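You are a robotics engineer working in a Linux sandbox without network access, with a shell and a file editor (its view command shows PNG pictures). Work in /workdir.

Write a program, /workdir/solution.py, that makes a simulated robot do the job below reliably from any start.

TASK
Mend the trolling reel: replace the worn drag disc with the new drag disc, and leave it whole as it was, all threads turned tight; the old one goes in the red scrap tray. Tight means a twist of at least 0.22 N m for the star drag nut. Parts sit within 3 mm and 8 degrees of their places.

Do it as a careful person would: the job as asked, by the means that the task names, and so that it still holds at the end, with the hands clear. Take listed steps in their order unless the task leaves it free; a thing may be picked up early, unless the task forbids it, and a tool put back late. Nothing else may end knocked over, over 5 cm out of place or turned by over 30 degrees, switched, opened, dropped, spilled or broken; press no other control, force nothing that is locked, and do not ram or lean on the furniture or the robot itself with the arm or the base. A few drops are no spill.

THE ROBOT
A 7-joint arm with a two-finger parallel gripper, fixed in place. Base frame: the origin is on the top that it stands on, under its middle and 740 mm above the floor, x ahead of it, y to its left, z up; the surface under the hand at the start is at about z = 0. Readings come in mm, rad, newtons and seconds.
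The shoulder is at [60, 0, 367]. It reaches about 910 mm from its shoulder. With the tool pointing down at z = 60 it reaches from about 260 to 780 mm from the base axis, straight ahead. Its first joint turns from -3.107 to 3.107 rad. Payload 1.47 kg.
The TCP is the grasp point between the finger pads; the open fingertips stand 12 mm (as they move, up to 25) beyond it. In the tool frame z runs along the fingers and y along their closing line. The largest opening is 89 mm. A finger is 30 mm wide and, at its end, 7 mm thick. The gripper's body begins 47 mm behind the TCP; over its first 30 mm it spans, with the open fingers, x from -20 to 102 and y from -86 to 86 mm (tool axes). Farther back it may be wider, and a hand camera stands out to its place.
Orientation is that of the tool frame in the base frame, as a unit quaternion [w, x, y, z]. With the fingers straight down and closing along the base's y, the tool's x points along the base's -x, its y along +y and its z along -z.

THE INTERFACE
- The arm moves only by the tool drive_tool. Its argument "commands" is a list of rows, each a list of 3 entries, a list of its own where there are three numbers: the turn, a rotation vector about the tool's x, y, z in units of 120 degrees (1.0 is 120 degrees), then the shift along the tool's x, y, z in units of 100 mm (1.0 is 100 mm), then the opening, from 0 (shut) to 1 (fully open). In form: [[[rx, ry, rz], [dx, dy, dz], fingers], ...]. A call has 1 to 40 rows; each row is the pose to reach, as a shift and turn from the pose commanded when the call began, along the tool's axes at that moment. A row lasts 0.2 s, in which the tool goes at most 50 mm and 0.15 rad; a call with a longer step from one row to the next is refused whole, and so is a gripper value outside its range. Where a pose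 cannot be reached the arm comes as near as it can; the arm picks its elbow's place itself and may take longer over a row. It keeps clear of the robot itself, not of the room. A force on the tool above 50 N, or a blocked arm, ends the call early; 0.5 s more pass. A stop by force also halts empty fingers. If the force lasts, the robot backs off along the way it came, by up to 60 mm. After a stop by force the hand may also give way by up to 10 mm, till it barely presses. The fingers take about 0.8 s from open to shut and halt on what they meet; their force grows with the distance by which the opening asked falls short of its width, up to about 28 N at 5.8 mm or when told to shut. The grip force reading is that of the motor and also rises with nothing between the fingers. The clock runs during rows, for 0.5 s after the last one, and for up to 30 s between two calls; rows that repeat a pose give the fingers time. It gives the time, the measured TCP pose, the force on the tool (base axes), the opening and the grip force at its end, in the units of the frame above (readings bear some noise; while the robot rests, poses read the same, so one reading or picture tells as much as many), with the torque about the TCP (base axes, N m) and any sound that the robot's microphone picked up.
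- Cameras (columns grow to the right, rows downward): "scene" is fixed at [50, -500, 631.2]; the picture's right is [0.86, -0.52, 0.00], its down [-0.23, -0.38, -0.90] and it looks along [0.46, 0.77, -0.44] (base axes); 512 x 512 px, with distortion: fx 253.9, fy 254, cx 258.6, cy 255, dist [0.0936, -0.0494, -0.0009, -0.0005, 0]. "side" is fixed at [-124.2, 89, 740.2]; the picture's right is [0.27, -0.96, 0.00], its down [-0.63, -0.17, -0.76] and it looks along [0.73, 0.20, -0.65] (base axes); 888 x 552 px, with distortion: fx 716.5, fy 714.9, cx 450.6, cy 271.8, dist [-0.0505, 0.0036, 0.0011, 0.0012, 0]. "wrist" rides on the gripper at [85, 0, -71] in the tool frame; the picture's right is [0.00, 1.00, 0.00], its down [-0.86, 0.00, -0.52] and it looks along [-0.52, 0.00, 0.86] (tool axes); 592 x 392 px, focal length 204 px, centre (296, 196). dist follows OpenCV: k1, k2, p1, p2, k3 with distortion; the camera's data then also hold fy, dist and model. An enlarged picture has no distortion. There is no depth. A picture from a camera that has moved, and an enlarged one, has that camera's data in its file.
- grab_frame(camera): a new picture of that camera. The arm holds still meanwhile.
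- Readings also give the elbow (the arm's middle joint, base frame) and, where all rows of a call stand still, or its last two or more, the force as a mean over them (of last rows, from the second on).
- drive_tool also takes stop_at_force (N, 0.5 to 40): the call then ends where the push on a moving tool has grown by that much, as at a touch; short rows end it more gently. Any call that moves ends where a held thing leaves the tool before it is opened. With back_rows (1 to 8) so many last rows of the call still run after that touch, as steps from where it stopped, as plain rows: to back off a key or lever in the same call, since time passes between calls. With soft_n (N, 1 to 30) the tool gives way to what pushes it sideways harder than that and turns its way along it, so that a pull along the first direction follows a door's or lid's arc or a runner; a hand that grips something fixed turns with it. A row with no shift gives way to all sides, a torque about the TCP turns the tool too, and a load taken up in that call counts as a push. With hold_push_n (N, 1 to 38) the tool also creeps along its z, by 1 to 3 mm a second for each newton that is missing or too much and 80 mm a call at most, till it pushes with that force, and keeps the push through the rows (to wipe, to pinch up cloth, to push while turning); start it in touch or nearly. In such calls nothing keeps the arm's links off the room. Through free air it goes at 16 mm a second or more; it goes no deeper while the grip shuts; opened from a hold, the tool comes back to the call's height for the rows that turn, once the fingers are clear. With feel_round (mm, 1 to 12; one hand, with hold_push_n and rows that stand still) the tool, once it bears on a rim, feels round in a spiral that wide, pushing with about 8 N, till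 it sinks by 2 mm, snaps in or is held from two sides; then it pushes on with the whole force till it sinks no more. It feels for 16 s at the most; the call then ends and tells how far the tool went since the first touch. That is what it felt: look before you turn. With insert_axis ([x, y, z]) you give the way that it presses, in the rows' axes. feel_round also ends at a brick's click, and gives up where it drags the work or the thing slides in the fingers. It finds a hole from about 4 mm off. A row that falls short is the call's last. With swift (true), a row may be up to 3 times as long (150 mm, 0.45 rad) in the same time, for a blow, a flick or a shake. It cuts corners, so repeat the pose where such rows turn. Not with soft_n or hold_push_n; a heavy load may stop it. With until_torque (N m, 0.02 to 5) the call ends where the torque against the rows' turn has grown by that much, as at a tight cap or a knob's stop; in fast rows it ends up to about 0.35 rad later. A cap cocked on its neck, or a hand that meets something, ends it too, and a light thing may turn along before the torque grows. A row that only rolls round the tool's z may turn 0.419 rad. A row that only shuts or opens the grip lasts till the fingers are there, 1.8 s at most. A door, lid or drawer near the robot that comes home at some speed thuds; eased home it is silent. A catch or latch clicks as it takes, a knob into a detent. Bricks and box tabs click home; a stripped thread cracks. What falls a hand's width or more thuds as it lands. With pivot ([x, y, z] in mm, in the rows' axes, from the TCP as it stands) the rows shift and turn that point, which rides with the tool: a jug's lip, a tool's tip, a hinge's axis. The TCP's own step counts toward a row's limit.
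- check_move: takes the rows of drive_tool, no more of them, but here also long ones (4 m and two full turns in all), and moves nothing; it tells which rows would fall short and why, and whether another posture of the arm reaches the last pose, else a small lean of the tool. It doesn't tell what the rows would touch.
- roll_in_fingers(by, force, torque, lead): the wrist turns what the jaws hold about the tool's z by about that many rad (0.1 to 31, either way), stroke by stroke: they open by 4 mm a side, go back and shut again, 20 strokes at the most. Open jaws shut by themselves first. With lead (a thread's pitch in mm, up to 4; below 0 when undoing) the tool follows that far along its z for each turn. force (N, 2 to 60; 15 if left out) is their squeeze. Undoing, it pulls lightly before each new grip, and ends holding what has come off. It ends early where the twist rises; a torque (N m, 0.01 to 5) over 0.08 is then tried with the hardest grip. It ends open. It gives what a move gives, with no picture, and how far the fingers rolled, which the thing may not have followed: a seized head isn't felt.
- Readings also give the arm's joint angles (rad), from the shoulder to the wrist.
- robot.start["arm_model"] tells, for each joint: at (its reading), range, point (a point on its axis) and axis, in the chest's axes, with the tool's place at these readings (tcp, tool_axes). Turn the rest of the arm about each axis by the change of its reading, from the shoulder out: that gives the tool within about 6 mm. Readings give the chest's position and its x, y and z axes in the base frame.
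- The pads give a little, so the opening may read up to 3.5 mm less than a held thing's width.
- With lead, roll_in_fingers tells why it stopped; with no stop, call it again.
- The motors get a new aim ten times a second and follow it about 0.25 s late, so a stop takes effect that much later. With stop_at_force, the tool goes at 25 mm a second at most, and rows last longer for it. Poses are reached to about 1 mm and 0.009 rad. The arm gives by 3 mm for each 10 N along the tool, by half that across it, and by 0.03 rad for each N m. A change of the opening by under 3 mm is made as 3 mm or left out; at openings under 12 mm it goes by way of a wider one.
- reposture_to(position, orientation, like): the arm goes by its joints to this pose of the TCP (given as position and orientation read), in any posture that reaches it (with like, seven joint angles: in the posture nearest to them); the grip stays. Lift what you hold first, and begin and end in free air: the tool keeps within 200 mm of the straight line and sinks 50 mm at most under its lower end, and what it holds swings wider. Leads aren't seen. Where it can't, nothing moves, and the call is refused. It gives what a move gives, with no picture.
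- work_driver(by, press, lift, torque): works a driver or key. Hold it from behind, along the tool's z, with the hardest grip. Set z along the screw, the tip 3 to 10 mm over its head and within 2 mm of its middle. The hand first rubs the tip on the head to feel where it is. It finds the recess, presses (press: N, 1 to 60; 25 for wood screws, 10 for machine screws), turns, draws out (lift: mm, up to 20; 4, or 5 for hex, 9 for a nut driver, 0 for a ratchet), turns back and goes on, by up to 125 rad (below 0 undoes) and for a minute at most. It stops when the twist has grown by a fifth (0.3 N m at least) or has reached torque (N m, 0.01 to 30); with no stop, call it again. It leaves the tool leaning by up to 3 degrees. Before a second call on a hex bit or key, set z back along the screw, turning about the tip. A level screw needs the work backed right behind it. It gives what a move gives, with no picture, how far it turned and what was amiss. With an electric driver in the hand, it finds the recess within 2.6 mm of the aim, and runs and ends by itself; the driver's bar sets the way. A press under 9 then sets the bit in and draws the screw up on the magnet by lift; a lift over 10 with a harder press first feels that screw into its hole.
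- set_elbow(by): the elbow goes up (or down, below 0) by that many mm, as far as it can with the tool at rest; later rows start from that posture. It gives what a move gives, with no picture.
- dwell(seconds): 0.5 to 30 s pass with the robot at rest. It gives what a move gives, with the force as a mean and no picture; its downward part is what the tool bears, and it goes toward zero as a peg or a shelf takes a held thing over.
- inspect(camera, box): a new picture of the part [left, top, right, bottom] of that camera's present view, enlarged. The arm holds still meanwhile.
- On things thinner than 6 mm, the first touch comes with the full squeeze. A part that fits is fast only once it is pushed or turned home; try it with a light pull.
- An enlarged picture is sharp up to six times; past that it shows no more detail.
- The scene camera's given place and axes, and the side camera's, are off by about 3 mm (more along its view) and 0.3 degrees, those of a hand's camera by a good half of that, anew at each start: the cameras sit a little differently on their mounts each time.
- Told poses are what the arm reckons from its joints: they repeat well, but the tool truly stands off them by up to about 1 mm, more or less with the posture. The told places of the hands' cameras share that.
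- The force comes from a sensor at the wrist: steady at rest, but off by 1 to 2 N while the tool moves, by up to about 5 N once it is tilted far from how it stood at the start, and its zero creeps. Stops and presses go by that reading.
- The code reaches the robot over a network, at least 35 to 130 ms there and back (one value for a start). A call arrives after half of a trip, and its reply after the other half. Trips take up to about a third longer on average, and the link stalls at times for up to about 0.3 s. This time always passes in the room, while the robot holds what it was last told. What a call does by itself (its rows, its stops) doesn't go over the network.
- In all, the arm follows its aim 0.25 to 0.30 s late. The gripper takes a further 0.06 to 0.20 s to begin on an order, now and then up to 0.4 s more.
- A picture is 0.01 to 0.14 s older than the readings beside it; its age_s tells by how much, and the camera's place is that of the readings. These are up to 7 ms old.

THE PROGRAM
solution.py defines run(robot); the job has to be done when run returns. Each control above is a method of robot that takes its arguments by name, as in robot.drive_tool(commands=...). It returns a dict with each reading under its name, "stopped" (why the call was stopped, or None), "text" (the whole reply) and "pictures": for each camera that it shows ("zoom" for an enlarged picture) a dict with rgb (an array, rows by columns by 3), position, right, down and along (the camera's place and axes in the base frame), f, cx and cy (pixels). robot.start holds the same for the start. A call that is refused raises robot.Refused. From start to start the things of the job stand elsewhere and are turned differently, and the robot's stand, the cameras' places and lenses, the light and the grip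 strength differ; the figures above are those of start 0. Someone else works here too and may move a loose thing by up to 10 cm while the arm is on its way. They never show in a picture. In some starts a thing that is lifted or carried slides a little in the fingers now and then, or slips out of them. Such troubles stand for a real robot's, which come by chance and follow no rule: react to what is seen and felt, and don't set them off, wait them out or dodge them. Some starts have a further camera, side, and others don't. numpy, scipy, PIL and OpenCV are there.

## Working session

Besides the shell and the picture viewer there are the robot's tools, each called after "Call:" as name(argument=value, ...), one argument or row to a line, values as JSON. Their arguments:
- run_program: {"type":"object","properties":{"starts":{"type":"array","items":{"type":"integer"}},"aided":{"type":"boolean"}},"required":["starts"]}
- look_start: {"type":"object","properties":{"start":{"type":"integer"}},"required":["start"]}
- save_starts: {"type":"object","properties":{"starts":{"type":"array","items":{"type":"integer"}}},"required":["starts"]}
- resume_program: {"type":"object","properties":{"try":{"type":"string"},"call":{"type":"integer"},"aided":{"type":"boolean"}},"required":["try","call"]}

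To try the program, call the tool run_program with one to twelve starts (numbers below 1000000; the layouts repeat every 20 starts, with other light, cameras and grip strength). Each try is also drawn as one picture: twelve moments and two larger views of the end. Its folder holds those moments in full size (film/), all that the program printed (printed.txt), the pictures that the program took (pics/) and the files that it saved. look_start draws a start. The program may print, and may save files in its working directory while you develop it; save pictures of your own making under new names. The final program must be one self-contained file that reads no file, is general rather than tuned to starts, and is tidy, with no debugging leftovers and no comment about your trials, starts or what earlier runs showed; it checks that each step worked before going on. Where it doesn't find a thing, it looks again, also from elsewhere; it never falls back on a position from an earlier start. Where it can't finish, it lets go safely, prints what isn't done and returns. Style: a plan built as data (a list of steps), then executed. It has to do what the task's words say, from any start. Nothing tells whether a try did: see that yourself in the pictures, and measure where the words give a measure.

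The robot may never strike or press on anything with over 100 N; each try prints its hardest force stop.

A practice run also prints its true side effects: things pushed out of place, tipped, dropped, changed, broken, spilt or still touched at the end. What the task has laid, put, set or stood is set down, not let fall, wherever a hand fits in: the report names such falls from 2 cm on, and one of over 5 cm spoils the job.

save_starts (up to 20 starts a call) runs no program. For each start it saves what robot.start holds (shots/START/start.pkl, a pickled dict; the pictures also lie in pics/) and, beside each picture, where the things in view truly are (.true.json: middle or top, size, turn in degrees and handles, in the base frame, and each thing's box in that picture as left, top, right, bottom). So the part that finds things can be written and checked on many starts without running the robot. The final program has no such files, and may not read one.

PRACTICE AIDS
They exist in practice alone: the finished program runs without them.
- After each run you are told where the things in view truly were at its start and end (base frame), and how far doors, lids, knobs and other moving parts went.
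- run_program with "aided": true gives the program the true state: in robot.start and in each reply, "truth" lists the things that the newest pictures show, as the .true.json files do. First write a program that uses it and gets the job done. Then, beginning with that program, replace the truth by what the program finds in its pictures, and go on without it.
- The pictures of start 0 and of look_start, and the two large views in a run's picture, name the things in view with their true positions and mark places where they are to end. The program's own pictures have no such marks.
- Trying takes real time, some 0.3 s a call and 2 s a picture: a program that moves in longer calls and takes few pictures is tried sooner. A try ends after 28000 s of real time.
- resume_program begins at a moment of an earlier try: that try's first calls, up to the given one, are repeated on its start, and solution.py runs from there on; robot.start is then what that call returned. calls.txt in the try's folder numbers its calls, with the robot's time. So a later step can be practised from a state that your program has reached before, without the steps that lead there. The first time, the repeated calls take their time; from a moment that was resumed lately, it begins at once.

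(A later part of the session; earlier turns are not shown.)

```bash
cd /workdir && cat src/30_view.py
```

```text
# ---------------------------------------------------------------- pictures


class View:
    """One picture with its camera: relates places in the base frame to pixels."""

    def __init__(self, picture, hand=False, shift=0.0):
        self.rgb = np.asarray(picture["rgb"], np.float32)
        self.origin = np.asarray(picture["position"], float) + shift
        self.axes = np.array([picture["right"], picture["down"], picture["along"]], float)
        self.focal = np.array([picture["f"], picture.get("fy", picture["f"])], float)
        self.centre = np.array([picture["cx"], picture["cy"]], float) - 0.5
        self.dist = list(picture.get("dist", [0.0] * 5))
        self.last_row = self.rgb.shape[0] - 1
        if hand:
            self.last_row = min(self.last_row, self.centre[1] + FINGERS_BELOW * self.focal[1])

    def pixels(self, points):
        local = (np.asarray(points, float) - self.origin) @ self.axes.T
        depth = np.maximum(local[..., 2], 1e-3)
        x, y = local[..., 0] / depth, local[..., 1] / depth
        k1, k2, p1, p2, k3 = self.dist
        r2 = np.minimum(x * x + y * y, 3.2)
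        gain = 1 + r2 * (k1 + r2 * (k2 + r2 * k3))
        bent = np.stack([x * gain + 2 * p1 * x * y + p2 * (r2 + 2 * x * x),
                         y * gain + p1 * (r2 + 2 * y * y) + 2 * p2 * x * y], -1)
        return np.where((r2 < 3.2)[..., None], bent * self.focal + self.centre, -10.0)

    def shows(self, pixels):
        u, v = pixels[..., 0], pixels[..., 1]
        return (u >= 0) & (u <= self.rgb.shape[1] - 1) & (v >= 0) & (v <= self.last_row)

    def colours(self, points):
        """The colours at a 2-d array of points, and which of them are in view."""
        pixels = self.pixels(points).astype(np.float32)
        rgb = cv2.remap(self.rgb, pixels, None, cv2.INTER_LINEAR, borderMode=cv2.BORDER_REPLICATE)
        return rgb, self.shows(pixels)

    def carried(self, point, z):
        """Where the line of sight through a point meets the level z."""
        ray = np.asarray(point, float) - self.origin
        return self.origin + ray * (z - self.origin[2]) / ray[2]


def grid(centre, reach, cell, z=0.0):
    """A level square of points; the first index runs along x, the second along y."""
    steps = np.arange(-round(reach / cell), round(reach / cell) + 1) * cell
    x, y = np.meshgrid(centre[0] + steps, centre[1] + steps, indexing="ij")
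    return np.stack([x, y, np.full_like(x, z)], -1)


def circles(centre, z, radii, count=72):
    """Points on level circles: one row a direction, one column a radius."""
    ways = unit(np.arange(count) * 2 * np.pi / count).T
    xy = np.asarray(centre)[:2] + ways[:, None] * np.atleast_1d(radii)[None, :, None]
    return np.concatenate([xy, np.full(xy.shape[:2] + (1,), z)], -1)


def redness(rgb):
    return (rgb[..., 0] - rgb[..., 1]) / (rgb[..., 0] + rgb[..., 1] + 20)


def peaks(score, floor, apart, most):
    """Indices of the highest local maxima."""
    found = np.argwhere((score == ndimage.maximum_filter(score, apart)) & (score > floor))
    return [tuple(i) for i in found[np.argsort(-score[tuple(found.T)])[:most]]]


def likeness(view, xy, model):
    """How well a stack of coloured cylinders standing at xy explains the picture, up to 1."""
    outlines = [view.pixels(np.concatenate([circles(xy, z, radius, 24)[:, 0] for z in (foot, top)]))
                for radius, foot, top, _ in model]
    every = np.concatenate(outlines)
    if view.shows(every).mean() < 0.7 or every.min() == -10.0:
        return 0.0
    low = np.maximum(np.floor(every.min(0)).astype(int) - 1, 0)
    high = np.minimum(np.ceil(every.max(0)).astype(int) + 2, [view.rgb.shape[1], int(view.last_row)])
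    seen = view.rgb[low[1]:high[1], low[0]:high[0]]
    label = np.zeros(seen.shape[:2], np.uint8)
    for index, outline in enumerate(outlines, 1):
        cv2.fillConvexPoly(label, cv2.convexHull(((outline - low) * 16).astype(np.int32)), index, shift=4)
    inside = label[label > 0]
    weight = np.bincount(inside)[inside, None] ** -0.5

    def features(rgb):
        light = rgb.mean(1, keepdims=True)
        values = np.hstack([0.4 * light, rgb - light])
        values = (values - (values * weight).sum(0) / weight.sum()) * np.sqrt(weight)
        return values / (np.linalg.norm(values) + 1e-6)

    drawn = np.array([colour for *_, colour in model], float)[inside - 1]
    return float((features(drawn) * features(seen[label > 0])).sum())


def climb(score, start, steps):
    """Walk uphill on a function of a place, in ever smaller steps; gives (score, place)."""
    best = (score(start), np.asarray(start, float))
    for step in steps:
        for _ in range(8):
            near = max(((score(xy), xy) for xy in circles(best[1], 0, step, 4)[:, 0, :2]), key=lambda s: s[0])
            if near[0] <= best[0]:
                break
            best = near
    return best


def spot_reel(view):
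    """(likeness, place) of the dark clump within reach that looks most like the reel."""
    points = grid(SHOULDER, MAX_REACH + 100, 15.0, 30.0)
    rgb, shown = view.colours(points)
    light = np.log(rgb.mean(-1) + 10)
    dark = ndimage.gaussian_filter(light, 6) - ndimage.gaussian_filter(light, 2) > 0.1
    in_reach = (distance(points, SHOULDER) < MAX_REACH) & (distance(points, (0, 0)) > 240)

    def score(xy):
        return likeness(view, xy, REEL_MODEL)

    places = sorted(points[dark & shown & in_reach][:, :2], key=score)
    return max((climb(score, xy, (8, 3)) for xy in places[-6:]), key=lambda spot: spot[0], default=(0.0, None))


def spot_tray(view, reel):
    """The red tray's middle and the direction of its long side, or None."""
    points = grid(reel, 600, 2.5, TRAY_RIM)
    rgb, shown = view.colours(points)
    red = ndimage.gaussian_filter(redness(rgb), 0.7) * shown
    best, found = np.inf, None
    for level in (0.34, 0.28, 0.22):
        labels, count = ndimage.label(ndimage.binary_opening(ndimage.binary_fill_holes(red > level), iterations=2))
        for label in np.flatnonzero(np.bincount(labels.ravel())[1:] * 2.5 ** 2 > 6000) + 1:
            patch = points[labels == label][:, :2].astype(np.float32)
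            middle, sides, turn = cv2.minAreaRect(patch)
            misfit = np.abs(np.sort(sides) - TRAY_SIZE).max()
            filled = len(patch) * 2.5 ** 2 / np.prod(sides)
            if misfit < min(best, 45) and filled > 0.8 and distance(middle, reel) > 90:
                best, found = misfit, (np.array(middle), np.radians(turn + 90 * (sides[0] < sides[1])))
    return found


def outline(view, xy, radius, foot, top):
    """How sharply the picture changes across the outline of an upright cylinder at xy."""
    points = circles(xy, top, [radius - 1.0, radius + 1.0])
    near = (points[:, 1, :2] - points[:, 0, :2]) @ (view.origin[:2] - xy) > 2.0 * radius
    points[near, :, 2] = foot
    rgb, shown = view.colours(points)
    return np.mean(np.sqrt(np.linalg.norm(rgb[:, 0] - rgb[:, 1], axis=-1)) * shown.all(1))


def centre_on(view, guess, reach, radius, foot, top):
    """The exact place of an upright cylinder that stands within reach of the guess."""
    def score(xy):
        return outline(view, xy, radius, foot, top)

    return climb(score, max(grid(guess, reach, 1.5)[..., :2].reshape(-1, 2), key=score), (0.8, 0.3, 0.1))[1]


def spokes(view, xy, top):
    """The star nut's six dark spokes as a complex number whose angle is six times theirs."""
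    light = view.colours(circles(xy, top - 2, [16, 18, 20]))[0].max(-1).mean(1)
    return -(light * np.exp(6j * np.linspace(0, 2 * np.pi, len(light), endpoint=False))).mean() / (light.std() + 1)


def knobs(view, xy, top):
    """The spool's two white knobs as a complex number whose angle is twice theirs."""
    blue = view.colours(circles(xy, top, [36, 38, 40], 180))[0][..., 2].mean(1)
    white = np.maximum(blue - (np.median(blue) + blue.max()) / 2, 0)
    return (white * np.exp(2j * np.linspace(0, 2 * np.pi, len(white), endpoint=False))).sum() / (white.sum() + 1e-6)


def shades(rgb, part):
    """Brightness and colour, in a form in which a cast or a change of exposure is a mere offset."""
    logs = np.log(np.asarray(rgb, np.float32) + 15)
    light = logs.mean(-1, keepdims=True)
    return np.concatenate([light * (0.15 if part in COLOURED else 0.6), logs - light], -1)


def top_view(part, turn, cell, ground):
    """What the part looks like from above on a ground of this colour, and the weight of each pixel."""
    points = grid((0, 0), part.radius + 7, cell)[..., :2]
    radii = distance(points, (0, 0))
    drawn = np.full(radii.shape + (3,), ground, np.float32)
    if part is NUT:
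        across = np.abs(points @ unit(turn + np.pi / 2 + np.arange(3) * np.pi / 3)).min(-1)
        drawn[(across < 3.5) & (radii < part.radius)] = part.looks[0][1]
    for radius, colour in part.looks:
        drawn[radii < radius] = colour
    weight = np.float32(radii < part.radius + 7)
    return shades(ndimage.gaussian_filter(drawn, (0.8 / cell, 0.8 / cell, 0)), part), weight / weight.sum()


def part_scores(view, part, around, reach, foot, ground):
    """Places near another, and how much each looks like the part standing there, up to 1."""
    cell = 1.0 if reach < 100 else 2.0
    points = grid(around, reach + part.radius + 7, cell, foot + part.face)
    rgb, shown = view.colours(points)
    seen, scores = shades(rgb, part), []
    weight = top_view(part, 0.0, cell, ground)[1]
    power = (cv2.filter2D(seen ** 2, -1, weight) - cv2.filter2D(seen, -1, weight) ** 2).sum(-1)
    for turn in np.radians(np.arange(0, 60, 10)) if part is NUT else [0.0]:
        drawn = top_view(part, turn, cell, ground)[0]
        drawn -= np.tensordot(weight, drawn, 2)
        common = sum(cv2.filter2D(seen[..., k], -1, weight * drawn[..., k]) for k in range(4))
        scores.append(2 * common / (power + np.tensordot(weight, drawn ** 2, 2).sum()))
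    valid = (cv2.filter2D(np.float32(shown), -1, weight) > 0.85) & (distance(points, around) < reach)
    return points[valid][:, :2], np.max(scores, axis=0)[valid]


def spot_stand(view, around, reach):
    """(likeness, place) of the new disc on its stand."""
    points = grid(around, reach, 4.0, 10.0)
    rgb, shown = view.colours(points)
    light = np.log(rgb.mean(-1) + 10)
    radii = distance(grid((0, 0), 48, 4.0), (0, 0))
    ring, rest = abs(radii - 30) < 4, (abs(radii - 14) < 6) | (abs(radii - 44) < 4)
    ringed = ndimage.correlate(light, rest / rest.sum() - ring / ring.sum()) * shown
    return max((climb(lambda xy: likeness(view, xy, STAND_MODEL), points[index][:2], (4, 1.5))
                for index in peaks(ringed, 0.05, 5, 25)), key=lambda spot: spot[0], default=(0.0, None))


def bare_table(view, points, cell):
    """Which of these points show smooth wood of the table's colour."""
    rgb, shown = view.colours(points)
    logs = ndimage.gaussian_filter(np.log(rgb + 10), (0.7, 0.7, 0))
    smooth = shown & (np.hypot(*np.gradient(logs, cell, axis=(0, 1))).max(-1) < 0.021)
    tint = np.stack([logs[..., 0] - logs[..., 1], logs[..., 1] - logs[..., 2], logs.mean(-1)], -1)
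    wooden = smooth & (tint[..., 1] > 0.15)
    if not wooden.any():
        return wooden
    tint -= np.median(tint[wooden], axis=0)
    return smooth & (abs(tint[..., 0]) < 0.06) & (tint[..., 1] > -0.22) & (tint[..., 2] > -0.7)


class Bench:
    """A map of the table around the reel: how far each place is from things in the way."""

    CELL, REACH = 4.0, 520.0

    def __init__(self, views, reel):
        points = grid(reel, self.REACH, self.CELL)
        self.corner = points[0, 0, :2]
        bare = np.any([bare_table(view, points, self.CELL) for view in views], axis=0)
        labels = ndimage.label(ndimage.binary_opening(bare, iterations=2))[0]
        bare = labels == np.argmax(np.bincount(labels[distance(points, reel) < 250], minlength=2)[1:]) + 1
        bare |= ~ndimage.binary_opening(~bare, iterations=2)
        self.low = self.spread(~bare) - self.spread(bare)
        core = self.spread(bare | (distance(points, reel) < 125)) > 75
        self.tall = self.spread(core) - 75
        self.things = {}  # name: (place, radius, top)

    def spread(self, mask):
        return ndimage.distance_transform_edt(~mask) * self.CELL

    def room(self, points, but=None):
        """How far, seen from above, points are from the nearest thing that reaches up to them; below 0 inside."""
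        points = np.atleast_2d(points)
        index = ((points[:, :2] - self.corner) / self.CELL).T
        low, tall = (ndimage.map_coordinates(field, index, order=1) for field in (self.low, self.tall))
        gaps = [tall, np.where(points[:, 2] < 17, low, np.inf)]
        gaps += [np.where(points[:, 2] < top + 1, distance(points, xy) - radius, np.inf)
                 for name, (xy, radius, top) in self.things.items() if name != but]
        return np.min(gaps, axis=0)

    def headroom(self, places):
        """How far places are from the nearest thing that is taller than the reel."""
        return self.room(np.insert(np.atleast_2d(places)[:, :2], 2, CLEAR_HEIGHT, axis=1))
```

```bash
cd /workdir && sed -n 1,300p src/40_job.py
```

```text
# ---------------------------------------------------------------- the job


class Trouble(Exception):
    """A step did not come off as it should; it may be tried again."""


@dataclass
class Place:
    xy: np.ndarray
    foot: float                # height of the part's underside
    turn: float = 0.0          # direction of its spokes or knobs
    on_spindle: bool = False
    fast: bool = False         # screwed or pushed on
    fallen: bool = False       # it may have rolled, and need not lie level


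@dataclass
class Hold:
    part: Part
    middle: np.ndarray         # of the part, in the tool frame
    lean: float = 0.0          # of the hand when the part stands upright
    turn: float = 0.0          # the part's, less the hand's heading
    width: float = 0.0
    square: bool = True        # known well enough to be put on a peg

    def pose(self, xy, foot, heading):
        """Where the TCP is when the part stands so."""
        return at(xy, foot + self.part.height / 2) - attitude(heading, self.lean) @ self.middle


def hand_points(opening):
    """The corners of the hand that come nearest to things, in the tool frame."""
    side = [(x, y, z) for x in (-15, 15) for y, z in ((opening / 2 + 7, 23), (opening / 2 + 30, -15), (86, -47))]
    side += [(60, 25, -47), (102, 25, -47), (130, 25, -71)]
    return np.array([(x, sign * y, z) for x, y, z in side for sign in (-1, 1)], float)


class Job:
    def __init__(self, robot):
        self.robot, self.arm = robot, Arm(robot)
        self.camera_shift = np.zeros(3)  # the hand camera's true place less its told one, in the tool frame
        self.spindle = self.knob_line = self.bench = self.stand = self.tray = None
        self.places = {}
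        self.hold = None
        self.misses = []                 # headings at which the fingers missed the part in hand
        self.nut_turns = 0.0             # how far the nut is undone
        self.snaps_before = 0

    # ---- moving

    @property
    def cruise(self):
        """The TCP's height at which the hand and its load pass over the reel."""
        return CLEAR_HEIGHT + max(20.0, self.hold.middle[2] + self.hold.part.height / 2 if self.hold else 0.0)

    @property
    def held_foot(self):
        """The middle of the held part's underside."""
        return self.arm.position + self.arm.axes @ self.hold.middle - (0, 0, self.hold.part.height / 2)

    def go(self, position, heading, lean=0.0):
        """Up, across and down to a pose."""
        arm, height = self.arm, max(self.cruise, position[2])
        stops = [(at(arm.aim, height), None, None)] if arm.aim[2] < height - 3 else []
        stops += [(at(position, height), heading, lean)] + [(position, heading, lean)] * bool(position[2] < height)
        arrived = arm.travel(*stops)
        self.check_hold()
        if not arrived:
            raise Trouble("the arm did not get where it was sent")

    def check_hold(self):
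        """Notice if the held part has shifted in the fingers, and raise if it has left them."""
        hold, arm = self.hold, self.arm
        if not hold:
            return
        if arm.reading["stopped"] or abs(arm.width - hold.width) > 2.5:
            arm.grip(0)
        if arm.width < 12:
            self.lose_hold()
            raise Trouble(f"the {hold.part.name} slipped out of the fingers")
        hold.square &= abs(arm.width - hold.width) < 2.5

    def lose_hold(self):
        part, xy = self.hold.part, self.held_foot[:2]
        self.hold = None
        if not self.places[part].fast:
            over_spindle = distance(xy, self.spindle) < 6
            self.note(part, self.seat(part) if over_spindle else Place(xy, 0.0, self.places[part].turn, fallen=True))

    def crowding(self, tcp, heading, lean, opening, but=None):
        """A cost for how near the hand in this pose comes to things, and for straining the arm."""
        axes = attitude(heading, lean)
        room = self.bench.room(tcp + hand_points(opening) @ axes.T, but)
        wrist = distance(tcp - 250 * axes[:, 2], SHOULDER)
        return (np.sum(np.maximum(25 - room, 0) ** 2) + 0.05 * np.sum(np.maximum(90 - room, 0) ** 2) * bool(lean)
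                + 60 * wrap(heading - bearing(tcp)) ** 2 + (max(wrist - 620, 0) + max(300 - wrist, 0)) ** 2)

    def best_way(self, holds, xy, foot, headings=None):
        """The hold and heading that leave the hand most room at this place, within the arm's reach."""
        def cost(way):
            hold, heading = way
            missed = sum(abs(wrap(heading - miss, np.pi)) < 0.3 for miss in self.misses)
            return 2000 * missed + 500 * (hold is not holds[0]) + self.crowding(
                hold.pose(xy, foot, heading), heading, hold.lean, hold.part.width + JAW_PLAY, hold.part.name)

        ahead = bearing(xy)
        turns = np.radians(np.arange(-120, 121, 15)) if headings is None else wrap(np.asarray(headings) - ahead)
        for hold, heading in sorted(((hold, ahead + turn) for hold in holds for turn in turns if abs(turn) < 2.2),
                                    key=cost):
            if not hold.lean or self.arm.can_reach(hold.pose(xy, foot, heading), heading, hold.lean):
                return hold, heading
        raise Trouble(f"the {holds[0].part.name} is out of reach")

    def heading_at_reel(self, hold, preferred):
        """A leaning hand comes from the open side; an upright one has its jaws clear of the spool's knobs."""
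        if hold.lean:
            return self.best_way([hold], self.spindle, hold.part.seat)[1]
        heading = preferred + wrap(self.knob_line - preferred, np.pi)
        return heading if abs(wrap(heading - bearing(self.spindle))) < 2.2 else heading + np.pi

    # ---- looking

    def hand_view(self):
        picture = self.robot.grab_frame(camera="wrist")["pictures"]["wrist"]
        return View(picture, hand=True, shift=self.arm.axes @ self.camera_shift)

    def fixed_views(self):
        names = [name for name in self.robot.start["pictures"] if name != "wrist"]
        return [View(self.robot.grab_frame(camera=name)["pictures"][name]) for name in names]

    def look(self, xy, height, beyond, turns=(0.0, 0.5, -0.5, 1.0, -1.0, 1.6, -1.6)):
        """A picture from above xy, with the camera this far beyond it, from the roomiest of these sides."""
        def pose(turn):
            heading = bearing(xy) + turn
            return at(xy - (CAMERA_OUT - beyond) * unit(heading), height), heading

        self.go(*min(map(pose, turns), key=lambda way: self.crowding(*way, 0.0, MAX_OPENING)))
        return self.hand_view()

    def outlooks(self, around):
        """Pictures of the table around a place, from ever more sides and from ever farther."""
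        def within_reach(xy):
            return SHOULDER + unit(bearing(xy)) * np.clip(distance(xy, SHOULDER), 300, 620)

        for height in (270.0, SURVEY_HEIGHT):
            for turn in (0.0, THIRD, -THIRD):
                if height == SURVEY_HEIGHT or self.bench.headroom(around)[0] > 100:
                    yield self.look(within_reach(around), height, CAMERA_OUT, [turn])
        for xy in circles(around, 0, 200, 5)[:, 0, :2]:
            yield self.look(within_reach(xy), SURVEY_HEIGHT, CAMERA_OUT, [0.0])

    def find_reel(self):
        arm = self.arm
        views = [View(picture, hand=name == "wrist") for name, picture in self.robot.start["pictures"].items()]
        for ahead in (None, 0.7, 1.4, 0.0, -0.7, -1.4):
            if ahead is not None:
                self.go(at(SHOULDER + 420 * unit(ahead), SURVEY_HEIGHT), ahead)
                views = [self.hand_view()] + self.fixed_views()
            score, xy = max((spot_reel(view) for view in views), key=lambda spot: spot[0])
            if score > 0.5:
                self.spindle = xy
                break
        else:
            raise Trouble("the reel is not to be seen")
        roll = np.clip(arm.heading - bearing(arm.position), -2.0, 2.0)
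        arm.set_jaws(MAX_OPENING)
        self.go(at(xy, SURVEY_HEIGHT), bearing(xy) + roll)
        self.go(at(xy, SURVEY_HEIGHT), bearing(xy))
        arm.tuck_elbow()

    def map_bench(self):
        """Map the free table, and note where the tray and the new disc are."""
        views = []
        for turn in (0.0, THIRD, -THIRD):
            self.go(at(self.spindle, SURVEY_HEIGHT), bearing(self.spindle) + turn)
            views.append(self.hand_view())
        views += self.fixed_views()
        self.bench = Bench(views, self.spindle)
        score, stand = max((spot_stand(view, self.spindle, 400) for view in views), key=lambda spot: spot[0])
        tray = next(filter(None, (spot_tray(view, self.spindle) for view in views)), None)
        further = self.outlooks(self.spindle)
        while score < 0.55 or not tray:
            view = next(further, None)
            if not view:
                raise Trouble("the new disc or the tray is not to be seen")
            score, stand = max((score, stand), spot_stand(view, self.spindle, 400), key=lambda spot: spot[0])
            tray = tray or spot_tray(view, self.spindle)
        self.note(NEW_DISC, Place(stand, STAND_SEAT))
        self.note_tray(tray)

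    def measure_reel(self):
        """Views of the cap from three sides give the spindle's place and the hand camera's error."""
        self.camera_shift = np.zeros(3)
        views, axes = [], []
        for turn in (-THIRD, 0.0, THIRD):
            views.append(self.look(self.spindle, 250.0, 20.0, [turn]))
            axes.append(self.arm.axes)
        radius, foot, top = CAP.rim
        seen = np.concatenate([centre_on(view, self.spindle, 20, radius, CAP.seat + foot, CAP.seat + top)
                               for view in views])
        terms = np.vstack([np.hstack([np.eye(2), -tool[:2, :2]]) for tool in axes])
        fit = np.linalg.lstsq(terms, seen, rcond=None)[0]
        if np.abs(terms @ fit - seen).max() > 1.0:
            raise Trouble("the views of the cap do not agree")
        self.spindle, self.camera_shift = fit[:2], at(fit[2:], 0)
        for view, tool in zip(views, axes):
            view.origin += tool @ self.camera_shift
        line = np.angle(sum(knobs(view, self.spindle, SPOOL.seat + SPOOL.height) for view in views)) / 2
        self.knob_line = bearing(self.spindle) + wrap(line - bearing(self.spindle), np.pi)
        star = np.angle(sum(spokes(view, self.spindle, NUT.seat + NUT.height) for view in views)) / 6
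        self.bench.things.update(bowl=(self.spindle, 57.0, 34.0), spindle=(self.spindle, 5.0, SPINDLE_TOP))
        for part in (SLEEVE, RING, SPOOL, WORN_DISC):
            self.note(part, self.seat(part))
        for part in (CAP, NUT):
            self.note(part, Place(self.spindle, part.seat, star, on_spindle=True, fast=True))

    def seat(self, part):
        """Where the part rests when it is put on the spindle."""
        turn = self.places[part].turn if part is NUT else self.knob_line
        return Place(self.spindle, part.seat + part.loose, turn, on_spindle=True)

    def note(self, part, place):
        self.places[part] = place
        self.bench.things[part.name] = (place.xy, part.radius, place.foot + part.height)
        if part is NEW_DISC and place.foot == STAND_SEAT:
            self.stand = place.xy

    def note_tray(self, tray):
        self.tray = tray
        self.bench.things["tray"] = (tray[0], max(TRAY_SIZE) / 2, TRAY_RIM)

    def supports(self, part):
        """What a part may lie on: (place, radius, height, colour)."""
        supports = [(self.spindle, np.inf, 0.0, TABLE)]
        if self.places[part].fallen:
            supports += [(self.spindle, 105, 18.0, WOOD), (self.spindle, 56, 26.0, BLACK),
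                         (self.stand, STAND_RADIUS, 10.0, WOOD), (self.tray[0], 60, TRAY_FLOOR, RED)]
            supports += [(self.spindle, 56, SPOOL.seat + SPOOL.face, GOLD)] * self.places[SPOOL].on_spindle
        return supports

    def spot(self, view, part, around, reach):
        """(likeness, place, foot) of what looks most like a loose part in this picture."""
        if self.places[part].foot == STAND_SEAT:
            return *spot_stand(view, around, reach + 20), STAND_SEAT
        best = (0.0, None, 0.0)
        for centre, radius, foot, colour in self.supports(part):
            places, scores = part_scores(view, part, around, reach, foot, colour)
            scores *= (distance(places, centre) < radius) & (self.bench.headroom(places) > 30)
            scores *= part is not CAP or distance(places, self.tray[0]) > 72
            for other, place in self.places.items():
                scores *= other is part or distance(places, place.xy) > 12
            if scores.max(initial=0) > best[0]:
                best = (scores.max(), places[scores.argmax()], foot)
        return best

    def guesses(self, part):
        """Places where a loose part may be: where it was left, then where pictures show its like."""
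        left = self.places[part]
        if not left.fallen:
            yield left.xy
        for count, view in enumerate(self.outlooks(left.xy)):
            score, xy, _ = self.spot(view, part, left.xy, 160 + 30 * count)
            if score > 0.4:
                yield xy

    def find(self, part):
        """Note exactly where a loose part stands."""
        left = self.places[part]
        self.arm.set_jaws(MAX_OPENING)
        for count, guess in enumerate(self.guesses(part)):
            aside = 60.0 * (count % 3 == 2)  # out of a glare
            view = self.look(guess, self.cruise, max(15.0, part.radius - 15) + aside)
            score, xy, foot = self.spot(view, part, guess, 30)
            if score > 0.5:
                break
        else:
            raise Trouble(f"the {part.name} is not to be seen")
        radius, low, high = part.rim
        xy = centre_on(view, xy, 12 if part is SPOOL else 3, radius, foot + low, foot + high)
        turn = left.turn
        if part is NUT:
            turn = np.angle(spokes(view, xy, foot + part.height)) / 6
        if part is SPOOL:
            turn += wrap(np.angle(knobs(view, xy, foot + part.height)) / 2 - turn, np.pi)
        self.note(part, Place(xy, foot, turn, fallen=left.fallen))

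    def find_tray(self):
        """Note where the tray is now; gives the picture that shows it."""
        for view in chain([self.look(self.tray[0], 210.0, 60.0)], self.outlooks(self.tray[0])):
            tray = spot_tray(view, self.spindle)
            if tray:
                self.note_tray(tray)
                return view
        raise Trouble("the tray is not to be seen")

    def lies_in_tray(self, part):
        view = self.find_tray()
```

```bash
cd /workdir && sed -n 300,600p src/40_job.py; cat src/50_plan.py; cat dev.py drops.py lg.sh ev.sh
```

```text
        view = self.find_tray()
        return part_scores(view, part, self.tray[0], 32, TRAY_FLOOR, RED)[1].max(initial=0) > 0.5

    # ---- taking

    def way_to_take(self, part):
        """The hold and heading for a part as it stands."""
        place = self.places[part]
        if part in DISCS and place.foot > 0 and not place.fallen:
            holds = [Hold(part, np.array(DISC_HOLD), DISC_LEAN)]
        else:
            holds = [Hold(part, np.array([x, 0, part.depth]), square=not (x or place.fallen)) for x in (0, -7, 7)]
        if place.on_spindle and part is not NUT:
            return holds[0], self.heading_at_reel(holds[0], self.knob_line)
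        headings = place.turn + np.arange(part.sides) * 2 * np.pi / part.sides if part.sides else None
        return self.best_way(holds[:1] if place.on_spindle else holds, place.xy, place.foot, headings)

    def pick(self, part):
        """Shut the fingers on the part; beside a fallen one they first feel for what it lies on."""
        arm = self.arm
        if self.hold:
            return
        if not self.places[part].on_spindle:
            self.find(part)
        place = self.places[part]
        hold, heading = self.way_to_take(part)
        pose = hold.pose(place.xy, place.foot, heading)
        arm.set_jaws(part.width + JAW_PLAY)
        self.go(at(pose, self.cruise if place.on_spindle or place.fallen else pose[2] + 28), heading, hold.lean)
        if not arm.slide(pose - (0, 0, 6 * place.fallen), 4, gently=5 + 10 * place.fallen):
            hold.square &= arm.position[2] < pose[2] + 3
            arm.rise(1.5, 10)
        arm.grip(0)
        if abs(arm.width - part.width) > (6 if place.fallen else 3):
            self.misses.append(heading)
            if len(self.misses) > 1 and not place.fast:
                self.note(part, Place(place.xy, 0.0, place.turn, fallen=True))
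            raise Trouble(f"the fingers shut on {arm.width:.0f} mm, not on the {part.name}")
        hold.turn, hold.width = place.turn - heading, arm.width
        self.hold, self.misses = hold, []

    def square_up(self, part):
        """Set a part that is held askew down and take it afresh; a disc goes by way of its stand."""
        for _ in range(4):
            if self.places[part].fast or self.hold.square and (self.hold.lean or part not in DISCS):
                return
            self.lift(part)
            if self.hold.square:
                self.lower_onto(self.stand, STAND_TOP, STAND_SEAT, self.best_way([self.hold], self.stand, STAND_SEAT)[1])
                self.let_go(Place(self.stand, STAND_SEAT))
            else:
                self.park(part)
            self.pick(part)
        raise Trouble(f"the {part.name} does not sit squarely in the fingers")

    def comes_away(self, pull):
        """Pull on the held part; if it stays, go back."""
        start = self.arm.aim
        free = self.arm.rise(6, pull, gently=6)
        self.check_hold()
        if not free:
            self.arm.follow([(start, self.arm.aim_axes)] * 2)
        return free

    def pull_off(self, part):
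        if self.places[part].fast:
            self.arm.rise(22, 40, gently=22)
            self.places[part].fast = "heard: pop" not in self.arm.reading["text"]
            self.check_hold()
            if self.held_foot[2] < part.seat + 15:
                raise Trouble(f"the {part.name} does not come off")
            self.places[part].fast = False

    def regrip_nut(self, way):
        """Open, roll back for a half-turn stroke this way (1 undoes), and shut on the spokes again.

        Gives the twist that the sensor read while the jaws were open.
        """
        arm, place = self.arm, self.places[NUT]
        start = bearing(self.spindle) - way * np.pi / 2
        arm.grip(NUT.width + JAW_PLAY)
        arm.roll(start + wrap(place.turn - start, np.pi / 3) - arm.heading)
        pose = self.hold.pose(self.spindle, place.foot, arm.heading)
        if np.linalg.norm(pose - arm.position) > 1.5:
            arm.trust_reading()
            arm.follow([(pose, attitude(arm.heading))] * 2)
        slack = arm.twist
        arm.grip(0)
        if abs(arm.width - NUT.width) > 3:
            self.hold = None
            raise Trouble("the fingers lost the nut's spokes")
        self.hold.width = arm.width
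        return slack

    def turn_nut(self, by, **options):
        """Turn the held nut along its thread; tells whether it went all the way."""
        arm, before = self.arm, self.arm.heading
        done = arm.roll(by, PITCH * by / (2 * np.pi), **options)
        self.nut_turns += (arm.heading - before) / (2 * np.pi)
        self.places[NUT].turn = arm.heading
        self.places[NUT].foot = NUT.seat + PITCH * np.clip(self.nut_turns, 0, THREAD_TURNS)
        return done

    def unscrew(self, part):
        while self.places[part].fast:
            self.regrip_nut(1)
            if not self.turn_nut(np.pi) or self.nut_turns > 2 * THREAD_TURNS:
                raise Trouble("the nut does not come undone")
            if self.nut_turns > THREAD_TURNS - 0.7 and self.comes_away(4):
                self.places[part].fast = False

    def lift(self, part):
        """Draw a loose part straight up, off the spindle or whatever it lies on."""
        arm, place = self.arm, self.places[part]
        if place.fast:
            return
        rise = self.cruise - arm.aim[2] if place.on_spindle or place.fallen else 15.0
        clear = rise < 1 or arm.aim[2] > self.cruise - 3 or arm.rise(rise, 10)
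        self.check_hold()
        if not clear:
            place.fast = place.on_spindle and part.loose > 0
            raise Trouble(f"the {part.name} sticks")
        self.bench.things.pop(part.name, None)

    # ---- putting

    def let_go(self, place, play=JAW_PLAY):
        part, self.hold = self.hold.part, None
        self.arm.grip(part.width + play)
        self.note(part, place)
        self.arm.travel((at(self.arm.aim, self.cruise), None, None))

    def parking_place(self, part):
        """The nearest bit of bare table with room for the part and for the hand."""
        points = grid(self.spindle, 300, 8.0).reshape(-1, 3)
        headroom, way = self.bench.headroom(points), distance(points, self.spindle)
        lacks = [max(60, part.radius + 45) - self.bench.room(points, but=part.name), 125 - headroom,
                 165 + part.radius - way, way - 300, 330 - distance(points, (0, 0)), distance(points, SHOULDER) - 660]
        cost = way + 20 * np.maximum(lacks, 0).sum(0) + 0.8 * np.maximum(200 - headroom, 0)
        return points[np.argmin(cost), :2]

    def park(self, part):
        hold, xy = self.hold, self.parking_place(part)
        heading = self.best_way([hold], xy, 0.0)[1]
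        self.go(hold.pose(xy, 30.0, heading), heading, hold.lean)
        touched = not self.arm.slide(hold.pose(xy, -20.0, heading), 3, gently=28)
        self.check_hold()
        foot = self.held_foot[2]
        if not touched or foot > (10 if hold.square else 25):
            self.bench.things[f"unknown {len(self.bench.things)}"] = (xy, 20.0, 25.0)
            raise Trouble("the table is not clear there")
        self.let_go(Place(xy, 0.0, heading + hold.turn))

    def scrap(self, part):
        """Lower the disc into the tray with the hand upright, and look that it lies there."""
        arm = self.arm
        if not self.hold and self.lies_in_tray(part):
            return
        self.pick(part)
        self.lift(part)
        self.find_tray()
        xy, length = self.tray
        heading = bearing(xy) + wrap(length + np.pi / 2 - bearing(xy), np.pi)
        pose = at(xy, TRAY_FLOOR) - attitude(heading) @ self.hold.middle
        self.go(pose + (0, 0, 45), heading)
        touched = not arm.slide(pose - (0, 0, 4), 3, gently=26)
        self.check_hold()
        if not touched or arm.position[2] > pose[2] + 22:
            raise Trouble("the tray's floor was not felt")
        self.let_go(Place(xy, TRAY_FLOOR, fallen=True), play=10)
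        if not self.lies_in_tray(part):
            raise Trouble(f"the {part.name} does not lie in the tray")

    def lower_onto(self, xy, top, seat, heading):
        """Lower the held part down a peg to its seat, feeling for the hole wherever it catches."""
        arm, hold, before = self.arm, self.hold, np.inf
        self.go(hold.pose(xy, top + 13, heading), heading, hold.lean)
        for _ in range(4):
            touched = hold.square and not arm.rise(seat - 9 - self.held_foot[2], 4, gently=15)
            self.check_hold()
            proud = self.held_foot[2] - seat
            if not touched or distance(self.held_foot, xy) > 5:
                break
            if proud < 3 or before - 1 < proud < 7.5:
                return
            before = proud
            arm.press(6, feel_round=4)
            self.check_hold()
            arm.rise(2, 10)
        hold.square = False
        raise Trouble(f"the {hold.part.name} does not go down its peg")

    def thread_on(self, part):
        if self.places[part].fast:
            return
        self.snaps_before = self.arm.snaps
        place = self.seat(part)
        self.lower_onto(self.spindle, SPINDLE_TOP, place.foot,
                        self.heading_at_reel(self.hold, self.knob_line - self.hold.turn))
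        place.turn = self.arm.heading + self.hold.turn
        self.note(part, place)

    def leave(self, part):
        self.let_go(self.places[part])

    def screw_on(self, part):
        """Start the nut on its thread and run it down till it seats."""
        arm, place = self.arm, self.places[part]
        for _ in range(4):
            if place.fast:
                break
            self.nut_turns, place.foot = THREAD_TURNS, part.seat + part.loose
            self.regrip_nut(-1)
            arm.follow([(arm.aim - (0, 0, 1.0), arm.aim_axes)])
            self.turn_nut(-np.pi, until_torque=0.15)
            arm.follow([(arm.aim + (0, 0, 1.0), arm.aim_axes)])
            place.fast = not self.comes_away(4)
            if not place.fast:
                arm.rise(-12, 3, gently=12)
        if not place.fast:
            self.hold.square = False
            raise Trouble("the nut does not take its thread")
        while self.nut_turns > -3:
            self.regrip_nut(-1)
            if not self.turn_nut(-np.pi, until_torque=0.15):
                break
        if abs(self.nut_turns) > 1.5:
            raise Trouble(f"the nut stopped {self.nut_turns:.1f} turns from its seat")

    def tighten(self, part):
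        """Turn on in small steps till the twist, read at rest, is enough twice running."""
        slack, twists = self.regrip_nut(-1), [0.0]
        while min(twists[-2:]) < TIGHT:
            if len(twists) > 25:
                raise Trouble("the nut does not come tight")
            self.turn_nut(-0.04)
            twists.append(self.arm.twist - slack)

    def push_home(self, part):
        """Push the held cap on till it snaps; failing that, press it home with the shut fingertips."""
        arm = self.arm
        if arm.snaps == self.snaps_before:
            arm.press(22, feel_round=3)
        self.let_go(self.seat(part))
        if arm.snaps == self.snaps_before:
            top = at(self.spindle, part.seat + part.height + fingertip(0))
            arm.set_jaws(0)
            self.go(top + (0, 0, 16), arm.heading)
            arm.slide(top - (0, 0, 6), 3, gently=16)
            for force in (38, 38, 2):
                arm.press(force)
            if abs(arm.position[2] - top[2]) > 2.5:
                arm.rise(16, 10)
                raise Trouble(f"the {part.name} is not home")

    # ---- ending

    def withdraw(self):
        self.go(at(self.arm.aim, 300.0), self.arm.heading)

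    def recover(self):
        """After trouble: keep hold of a part only if it comes up freely, and rise clear."""
        arm = self.arm

        def rises():
            return arm.aim[2] > self.cruise - 3 or arm.rise(self.cruise - arm.aim[2], 15)

        if self.hold and (self.places[self.hold.part].fast or not rises()):
            self.lose_hold()
        if not self.hold:
            if arm.jaws == 0:
                arm.grip(arm.width + JAW_PLAY)
            rises()

    def give_up(self):
        """Set down what is held and move clear."""
        for _ in range(3):
            with suppress(Trouble, self.robot.Refused):
                if self.hold:
                    self.park(self.hold.part)
                self.withdraw()
                return
            self.recover()


# ---------------------------------------------------------------- the plan

TRIES = 7
SET_ASIDE = (Job.lift, Job.park)
PUT_ON = (Job.pick, Job.square_up, Job.lift, Job.thread_on)

# (what is to be done, the part that it concerns, the actions that do it)
PLAN = [
    ("find the reel", None, (Job.find_reel,)),
    ("find the tray, the new disc and free table", None, (Job.map_bench,)),
    ("measure the reel", None, (Job.measure_reel,)),
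    ("take off the cap", CAP, (Job.pick, Job.pull_off, *SET_ASIDE)),
    ("take off the nut", NUT, (Job.pick, Job.unscrew, *SET_ASIDE)),
    ("take off the sleeve", SLEEVE, (Job.pick, *SET_ASIDE)),
    ("take off the pressure ring", RING, (Job.pick, *SET_ASIDE)),
    ("take off the spool", SPOOL, (Job.pick, *SET_ASIDE)),
    ("take off the worn disc", WORN_DISC, (Job.pick, Job.lift)),
    ("put the worn disc in the tray", WORN_DISC, (Job.scrap,)),
    ("fit the new disc", NEW_DISC, (*PUT_ON, Job.leave)),
    ("fit the spool", SPOOL, (*PUT_ON, Job.leave)),
    ("fit the pressure ring", RING, (*PUT_ON, Job.leave)),
    ("fit the sleeve", SLEEVE, (*PUT_ON, Job.leave)),
    ("screw the nut tight", NUT, (*PUT_ON, Job.screw_on, Job.tighten, Job.leave)),
    ("push on the cap", CAP, (*PUT_ON, Job.push_home)),
    ("move the hand clear", None, (Job.withdraw,)),
]


def carry_out(job, title, part, actions):
    """Do one step, trying again after trouble; tells whether it is done."""
    for _ in range(TRIES):
        try:
            for action in actions:
                action(job, part) if part else action(job)
            return True
        except (Trouble, job.robot.Refused) as trouble:
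            print(f"{title}: {trouble}")
            job.recover()
    return False


def run(robot):
    job = Job(robot)
    for index, step in enumerate(PLAN):
        if not carry_out(job, *step):
            job.give_up()
            print("Not done:", "; ".join(title for title, *_ in PLAN[index:]))
            return
    print("The reel is mended.")


# ======== development hooks
_log = open("log.txt", "w")
_STD = ('clock', 'position', 'orientation', 'wrist_force', 'ft_torque', 'width', 'grip_force', 'joint angles', 'elbow', 'chest', 'joints allow', 'mean force')
def _w(*a):
    print(*a, file=_log, flush=True)
class _Spy:
    def __init__(s, robot):
        s._r = robot; s.start = robot.start; s.Refused = robot.Refused; s.n = 0; s.pics = 0
    def __getattr__(s, name):
        f = getattr(s._r, name)
        def call(**k):
            try:
                o = f(**k)
            except s.Refused as e:
                _w("   REFUSED", name, e); raise
            s.n += 1
            opts = {a: (round(b, 2) if isinstance(b, float) else b) for a, b in k.items() if a not in ("commands", "insert_axis", "position", "orientation", "like")}
            line = "%4d %s%s %s" % (s.n, name[:5], len(k["commands"]) if "commands" in k else "", " ".join("%s=%s" % (a[:7], b) for a, b in opts.items()))
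            if "position" in o:
                line += " t%.0f p%s F%s Tz%.2f w%.1f j3,7 %.1f %.1f" % (o["clock"], o["position"], o["wrist_force"], o["ft_torque"][2], o["width"], o["joint angles"][2], o["joint angles"][6])
            if name in ("grab_frame", "inspect"):
                line += " | " + "; ".join("%s %s y%.0f t%.0f" % (t["name"].split()[-1] if "disc" not in t["name"] else t["name"][:4], [int(x) for x in t["centre"]], t["yaw"], t["tilt"]) for t in o.get("truth", []) if "centre" in t and t["name"] != "leaflet")
                if "truth" in o:
                    import json
                    json.dump(o["truth"], open("truth_%03d.json" % s.n, "w"))
            else:
                extra = [l[:230] for l in o["text"].split("\n") if not l.startswith(_STD)]
                if extra: line += " | " + " / ".join(extra)
            _w(line.replace(", ", ","))
            return o
        return call
def _traced(name):
    f = getattr(Job, name)
    def g(self, *a, **k):
        r = f(self, *a, **k)
        if name == "find": _w("   FOUND", a[0].name, self.places[a[0]].xy.round(1), "foot", self.places[a[0]].foot, "turn %.0f" % np.degrees(self.places[a[0]].turn))
        if name == "spot": _w("   SPOT", a[1].name, "%.2f" % r[0], None if r[1] is None else np.round(r[1]), r[2])
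        if name == "lies_in_tray": _w("   INTRAY", r)
        if name == "find_tray": _w("   TRAY", self.tray[0].round(1), "%.0f" % np.degrees(self.tray[1]))
        if name == "best_way": _w("   HEADING %.0f (bearing %.0f)" % (np.degrees(r[1]), np.degrees(bearing(a[1]))), r[0].middle)
        return r
    setattr(Job, name, g)
for _n in ("find", "find_tray", "best_way", "spot", "lies_in_tray"): _traced(_n)
DROPS = {}
_dropped = {}
_step = [None]
_go = Job.go
def _go2(self, position, heading, lean=0.0):
    arm = self.arm
    if self.hold and distance(arm.aim, position) > 100 and _step[0] not in _dropped and DROPS:
        rng = np.random.default_rng(int(abs(self.spindle[0] * 1e4)) + self.robot.n)
        _dropped[_step[0]] = 1
        if rng.random() < DROPS.get(self.hold.part.name.split()[-1], 0):
            height = max(self.cruise, position[2])
            stops = [(at(arm.aim, height), None, None)] if arm.aim[2] < height - 3 else []
            stops += [(at(position, height), heading, lean)] + [(position, heading, lean)] * bool(position[2] < height)
            poses = arm.route(stops, 40.0)[:34]
            way = np.cumsum([0] + [np.linalg.norm(a[0] - b[0]) for a, b in zip(poses, poses[1:])])
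            k = max(int(np.searchsorted(way, rng.random() * way[-1])) - 2, 0)
            rows = [arm.row(*p) for p in poses[:k + 3]]
            for r in rows[k:]: r[2] = (self.hold.part.width + 12) / MAX_OPENING
            _w("   DROP", self.hold.part.name, "at", poses[min(k + 2, len(poses) - 1)][0].round(), "spindle", self.spindle.round())
            arm.drive(rows); arm.trust_reading(); arm.grip(0)
            self.check_hold()
    _go(self, position, heading, lean)
    if self.hold and "truth" in self.robot.start and not DROPS:
        o = self.robot.grab_frame(camera="wrist")
        for t in o["truth"]:
            if t["name"] == self.hold.part.name:
                _w("   INHAND", t["name"], (self.arm.axes.T @ (np.array(t["centre"]) - self.arm.position) - self.hold.middle).round(1), "tilt", t["tilt"])
Job.go = _go2
_carry = carry_out
def carry_out(job, title, part, actions):
    _w("==", title)
    import pickle
    _step[0] = title
    state = {k: v for k, v in job.__dict__.items() if k not in ("robot", "arm", "bench", "places", "hold")}
    state["places"] = {p.name: dict(q.__dict__) for p, q in job.places.items()}
    state["bench"] = job.bench and job.bench.__dict__
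    state["armstate"] = (job.arm.aim, job.arm.aim_axes, job.arm.jaws)
    if part is not None and not job.hold: pickle.dump(state, open("state_%03d.pkl" % job.robot.n, "wb"))
    ok = _carry(job, title, part, actions)
    if title.startswith("measure"): _w("   spindle", job.spindle.round(2), "shift", job.camera_shift.round(2), "knobs %.1f" % np.degrees(job.knob_line))
    if part is NUT: _w("   nut_turns %.2f" % job.nut_turns)
    return ok
_recover = Job.recover
def _rec(self):
    import sys
    _w("!! TROUBLE", sys.exc_info()[1])
    self.robot.grab_frame(camera="wrist")
    _recover(self)
Job.recover = _rec
_run = run
def run(robot):
    _run(_Spy(robot))
DROPS.update(ring=0.7, disc=0.6, nut=0.5, sleeve=0.5, cap=0.3, spool=0.3)
#!/bin/bash
# lg.sh run from to [width]
awk -v a="$2" -v b="$3" 'index($0,"== " a)==1{p=1} b!=""&&index($0,"== " b)==1{p=0} p' /workdir/runs/$1/log.txt | sed -e 's/stop_at=/sf=/; s/ j3,7 .*[0-9] |/ |/; s/ j3,7 .*//; s/drive/d/; s/grab_ camera=/pic /' -e "s/the commanded pose now lies on the row's line.*/[line]/" -e 's/the commanded pose is now the measured one/[meas]/; s/stopped in row/stop/; s/the force on the tool changed by as much as was asked/force/; s/the torque grew by the amount asked/torque/' | cut -c1-${4:-200}
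#!/bin/bash
# events only
./lg.sh "$1" "$2" "$3" 400 | grep -E "^==|DROP|SPOT|FOUND|!!|INTRAY|HEADING|50 N|blocked" | sed 's/^ *//; s/(bearing/(b/; s/drag //; s/TROUBLE the //' | cut -c1-${4:-110}
```

```bash
cd /workdir && grep -B5 -A1 "passed its limit" runs/023_start2[134]/log.txt | cut -c1-260 | sed 's/runs.023_start//; s/log.txt//' | head -70
```

```text
21/- 254 grab_ camera=wrist | new  [454,317,3] y-75 t180; spool [330,-10,23] y-2 t0; ring [441,70,4] y81 t0; sleeve [498,141,7] y18 t0; nut [362,102,7] y79 t0; cap [425,141,8] y21 t0; stand [536,239,12] y3 t0; tray [667,361,11] y-3 t0
21/-   SPOT new drag disc 0.51 [334. 278.] 26.0
21/-   FOUND new drag disc [336.  278.6] foot 26.0 turn -0
21/-   HEADING 45 (bearing 45) [ 0.   0.  21.8]
21/- 255 drive3  t535 p[336.4,278.5,165.7] F[-0.1,0.5,-0.6] Tz-0.02 w60.7 j3,7 1.3 0.2
21/: 256 drive32 stop_at=4 t539 p[336.3,277.8,80.8] F[-0.1,0.4,-0.2] Tz-0.01 w60.7 j3,7 0.8 0.6 | stops so far: 1,the hardest at 50 N / stopped in row 19: the force on the tool passed its limit at 50 N (the readings are from after the stop
21/- 257 drive1 stop_at=10 t540 p[335.8,277.8,81.6] F[-0.1,0.6,-0.5] Tz-0.01 w60.7 j3,7 0.8 0.6 | stops so far: 1,the hardest at 50 N
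--
23/- 295 grab_ camera=wrist | new  [351,-468,3] y-25 t0; spool [29,-458,23] y-94 t0; ring [141,-498,4] y64 t180; sleeve [294,-154,7] y-33 t0; nut [101,-362,7] y-23 t0; cap [141,-427,8] y-127 t180; stand [230,-495,12] y-106 t0; tray [267,-6
23/-   SPOT new drag disc 0.52 [ 278. -328.] 26.0
23/-   FOUND new drag disc [ 277.6 -327.9] foot 26.0 turn 0
23/-   HEADING -56 (bearing -56) [ 0.   0.  21.8]
23/- 296 drive3  t600 p[278.3,-327.8,164.8] F[-0.3,-1.1,0.7] Tz-0.04 w60.5 j3,7 -0.6 -0.0
23/: 297 drive32 stop_at=4 t605 p[277.3,-327.7,81.0] F[-0.2,-1.0,1.0] Tz-0.04 w60.5 j3,7 -0.4 -0.3 | stops so far: 1,the hardest at 50 N / stopped in row 20: the force on the tool passed its limit at 50 N (the readings are from after the s
23/- 298 drive1 stop_at=10 t605 p[277.8,-327.7,82.0] F[-0.4,-0.9,0.9] Tz-0.05 w60.5 j3,7 -0.4 -0.3 | stops so far: 1,the hardest at 50 N
--
23/- 325 grab_ camera=wrist | new  [351,-468,3] y-25 t0; spool [29,-458,23] y-94 t0; ring [141,-498,4] y64 t180; sleeve [294,-154,7] y-33 t0; nut [101,-362,7] y-23 t0; cap [141,-427,8] y-127 t180; stand [230,-495,12] y-106 t0; tray [267,-6
23/-   SPOT new drag disc 0.52 [ 278. -329.] 26.0
23/-   FOUND new drag disc [ 277.4 -330.4] foot 26.0 turn 0
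23/-   HEADING -117 (bearing -57) [ 0.   0.  21.8]
23/- 326 drive10  t658 p[277.6,-331.1,165.1] F[-0.3,-0.3,0.2] Tz-0.04 w60.8 j3,7 -0.7 1.0 | stops so far: 1,the hardest at 50 N
23/: 327 drive32 stop_at=4 t662 p[277.6,-330.2,81.0] F[-0.3,-1.0,0.5] Tz-0.04 w60.8 j3,7 -0.5 0.7 | stops so far: 2,the hardest at 50 N / stopped in row 20: the force on the tool passed its limit at 50 N (the readings are from after the st
23/- 328 drive1 stop_at=10 t663 p[277.8,-330.2,82.2] F[-0.2,-0.9,0.5] Tz-0.04 w60.8 j3,7 -0.5 0.7 | stops so far: 2,the hardest at 50 N
--
24/- 211 grab_ camera=wrist | new  [469,133,7] y-24 t10; spool [442,-87,23] y-13 t0; ring [498,17,4] y-102 t0; sleeve [506,224,7] y27 t0; nut [362,0,7] y60 t0; cap [449,34,8] y-4 t0; stand [511,120,12] y-12 t0; tray [663,278,11] y15 t0
24/-   SPOT new drag disc 0.50 [327. 180.] 26.0
24/-   FOUND new drag disc [325.6 178.6] foot 26.0 turn 0
24/-   HEADING 49 (bearing 34) [ 0.   0.  21.8]
24/- 212 drive12  t445 p[325.5,178.1,164.8] F[-0.4,0.1,0.1] Tz0.00 w60.5 j3,7 0.2 -0.3
24/: 213 drive32 stop_at=4 t450 p[325.6,179.3,81.9] F[-0.5,-0.1,0.6] Tz0.01 w60.5 j3,7 0.2 -0.2 | stops so far: 1,the hardest at 53 N / stopped in row 20: the force on the tool passed its limit at 53 N (the readings are from after the stop
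24/- 214 drive1 stop_at=10 t450 p[325.8,179.6,83.0] F[-0.3,-0.1,0.0] Tz0.00 w60.5 j3,7 0.2 -0.2 | stops so far: 1,the hardest at 53 N
--
24/- 256 grab_ camera=wrist | new  [469,133,7] y-24 t10; spool [442,-87,23] y-13 t0; ring [498,17,4] y-102 t0; sleeve [506,224,7] y27 t0; nut [362,0,7] y60 t0; cap [449,34,8] y-4 t0; stand [511,120,12] y-12 t0; tray [663,278,11] y15 t0
24/-   SPOT new drag disc 0.52 [324. 181.] 26.0
24/-   FOUND new drag disc [323.1 180.7] foot 26.0 turn 0
24/-   HEADING 79 (bearing 34) [ 0.   0.  21.8]
24/- 257 drive16  t536 p[323.3,180.2,164.9] F[-0.6,0.0,-0.1] Tz0.01 w60.7 j3,7 0.4 -0.9 | stops so far: 1,the hardest at 53 N
24/: 258 drive32 stop_at=4 t540 p[323.8,181.1,81.9] F[-0.3,0.0,0.0] Tz0.02 w60.7 j3,7 0.3 -0.6 | stops so far: 2,the hardest at 53 N / stopped in row 20: the force on the tool passed its limit at 50 N (the readings are from after the stop)
24/- 259 drive1 stop_at=10 t541 p[323.6,180.8,82.9] F[-0.3,0.0,-0.1] Tz0.02 w60.7 j3,7 0.3 -0.6 | stops so far: 2,the hardest at 53 N
```

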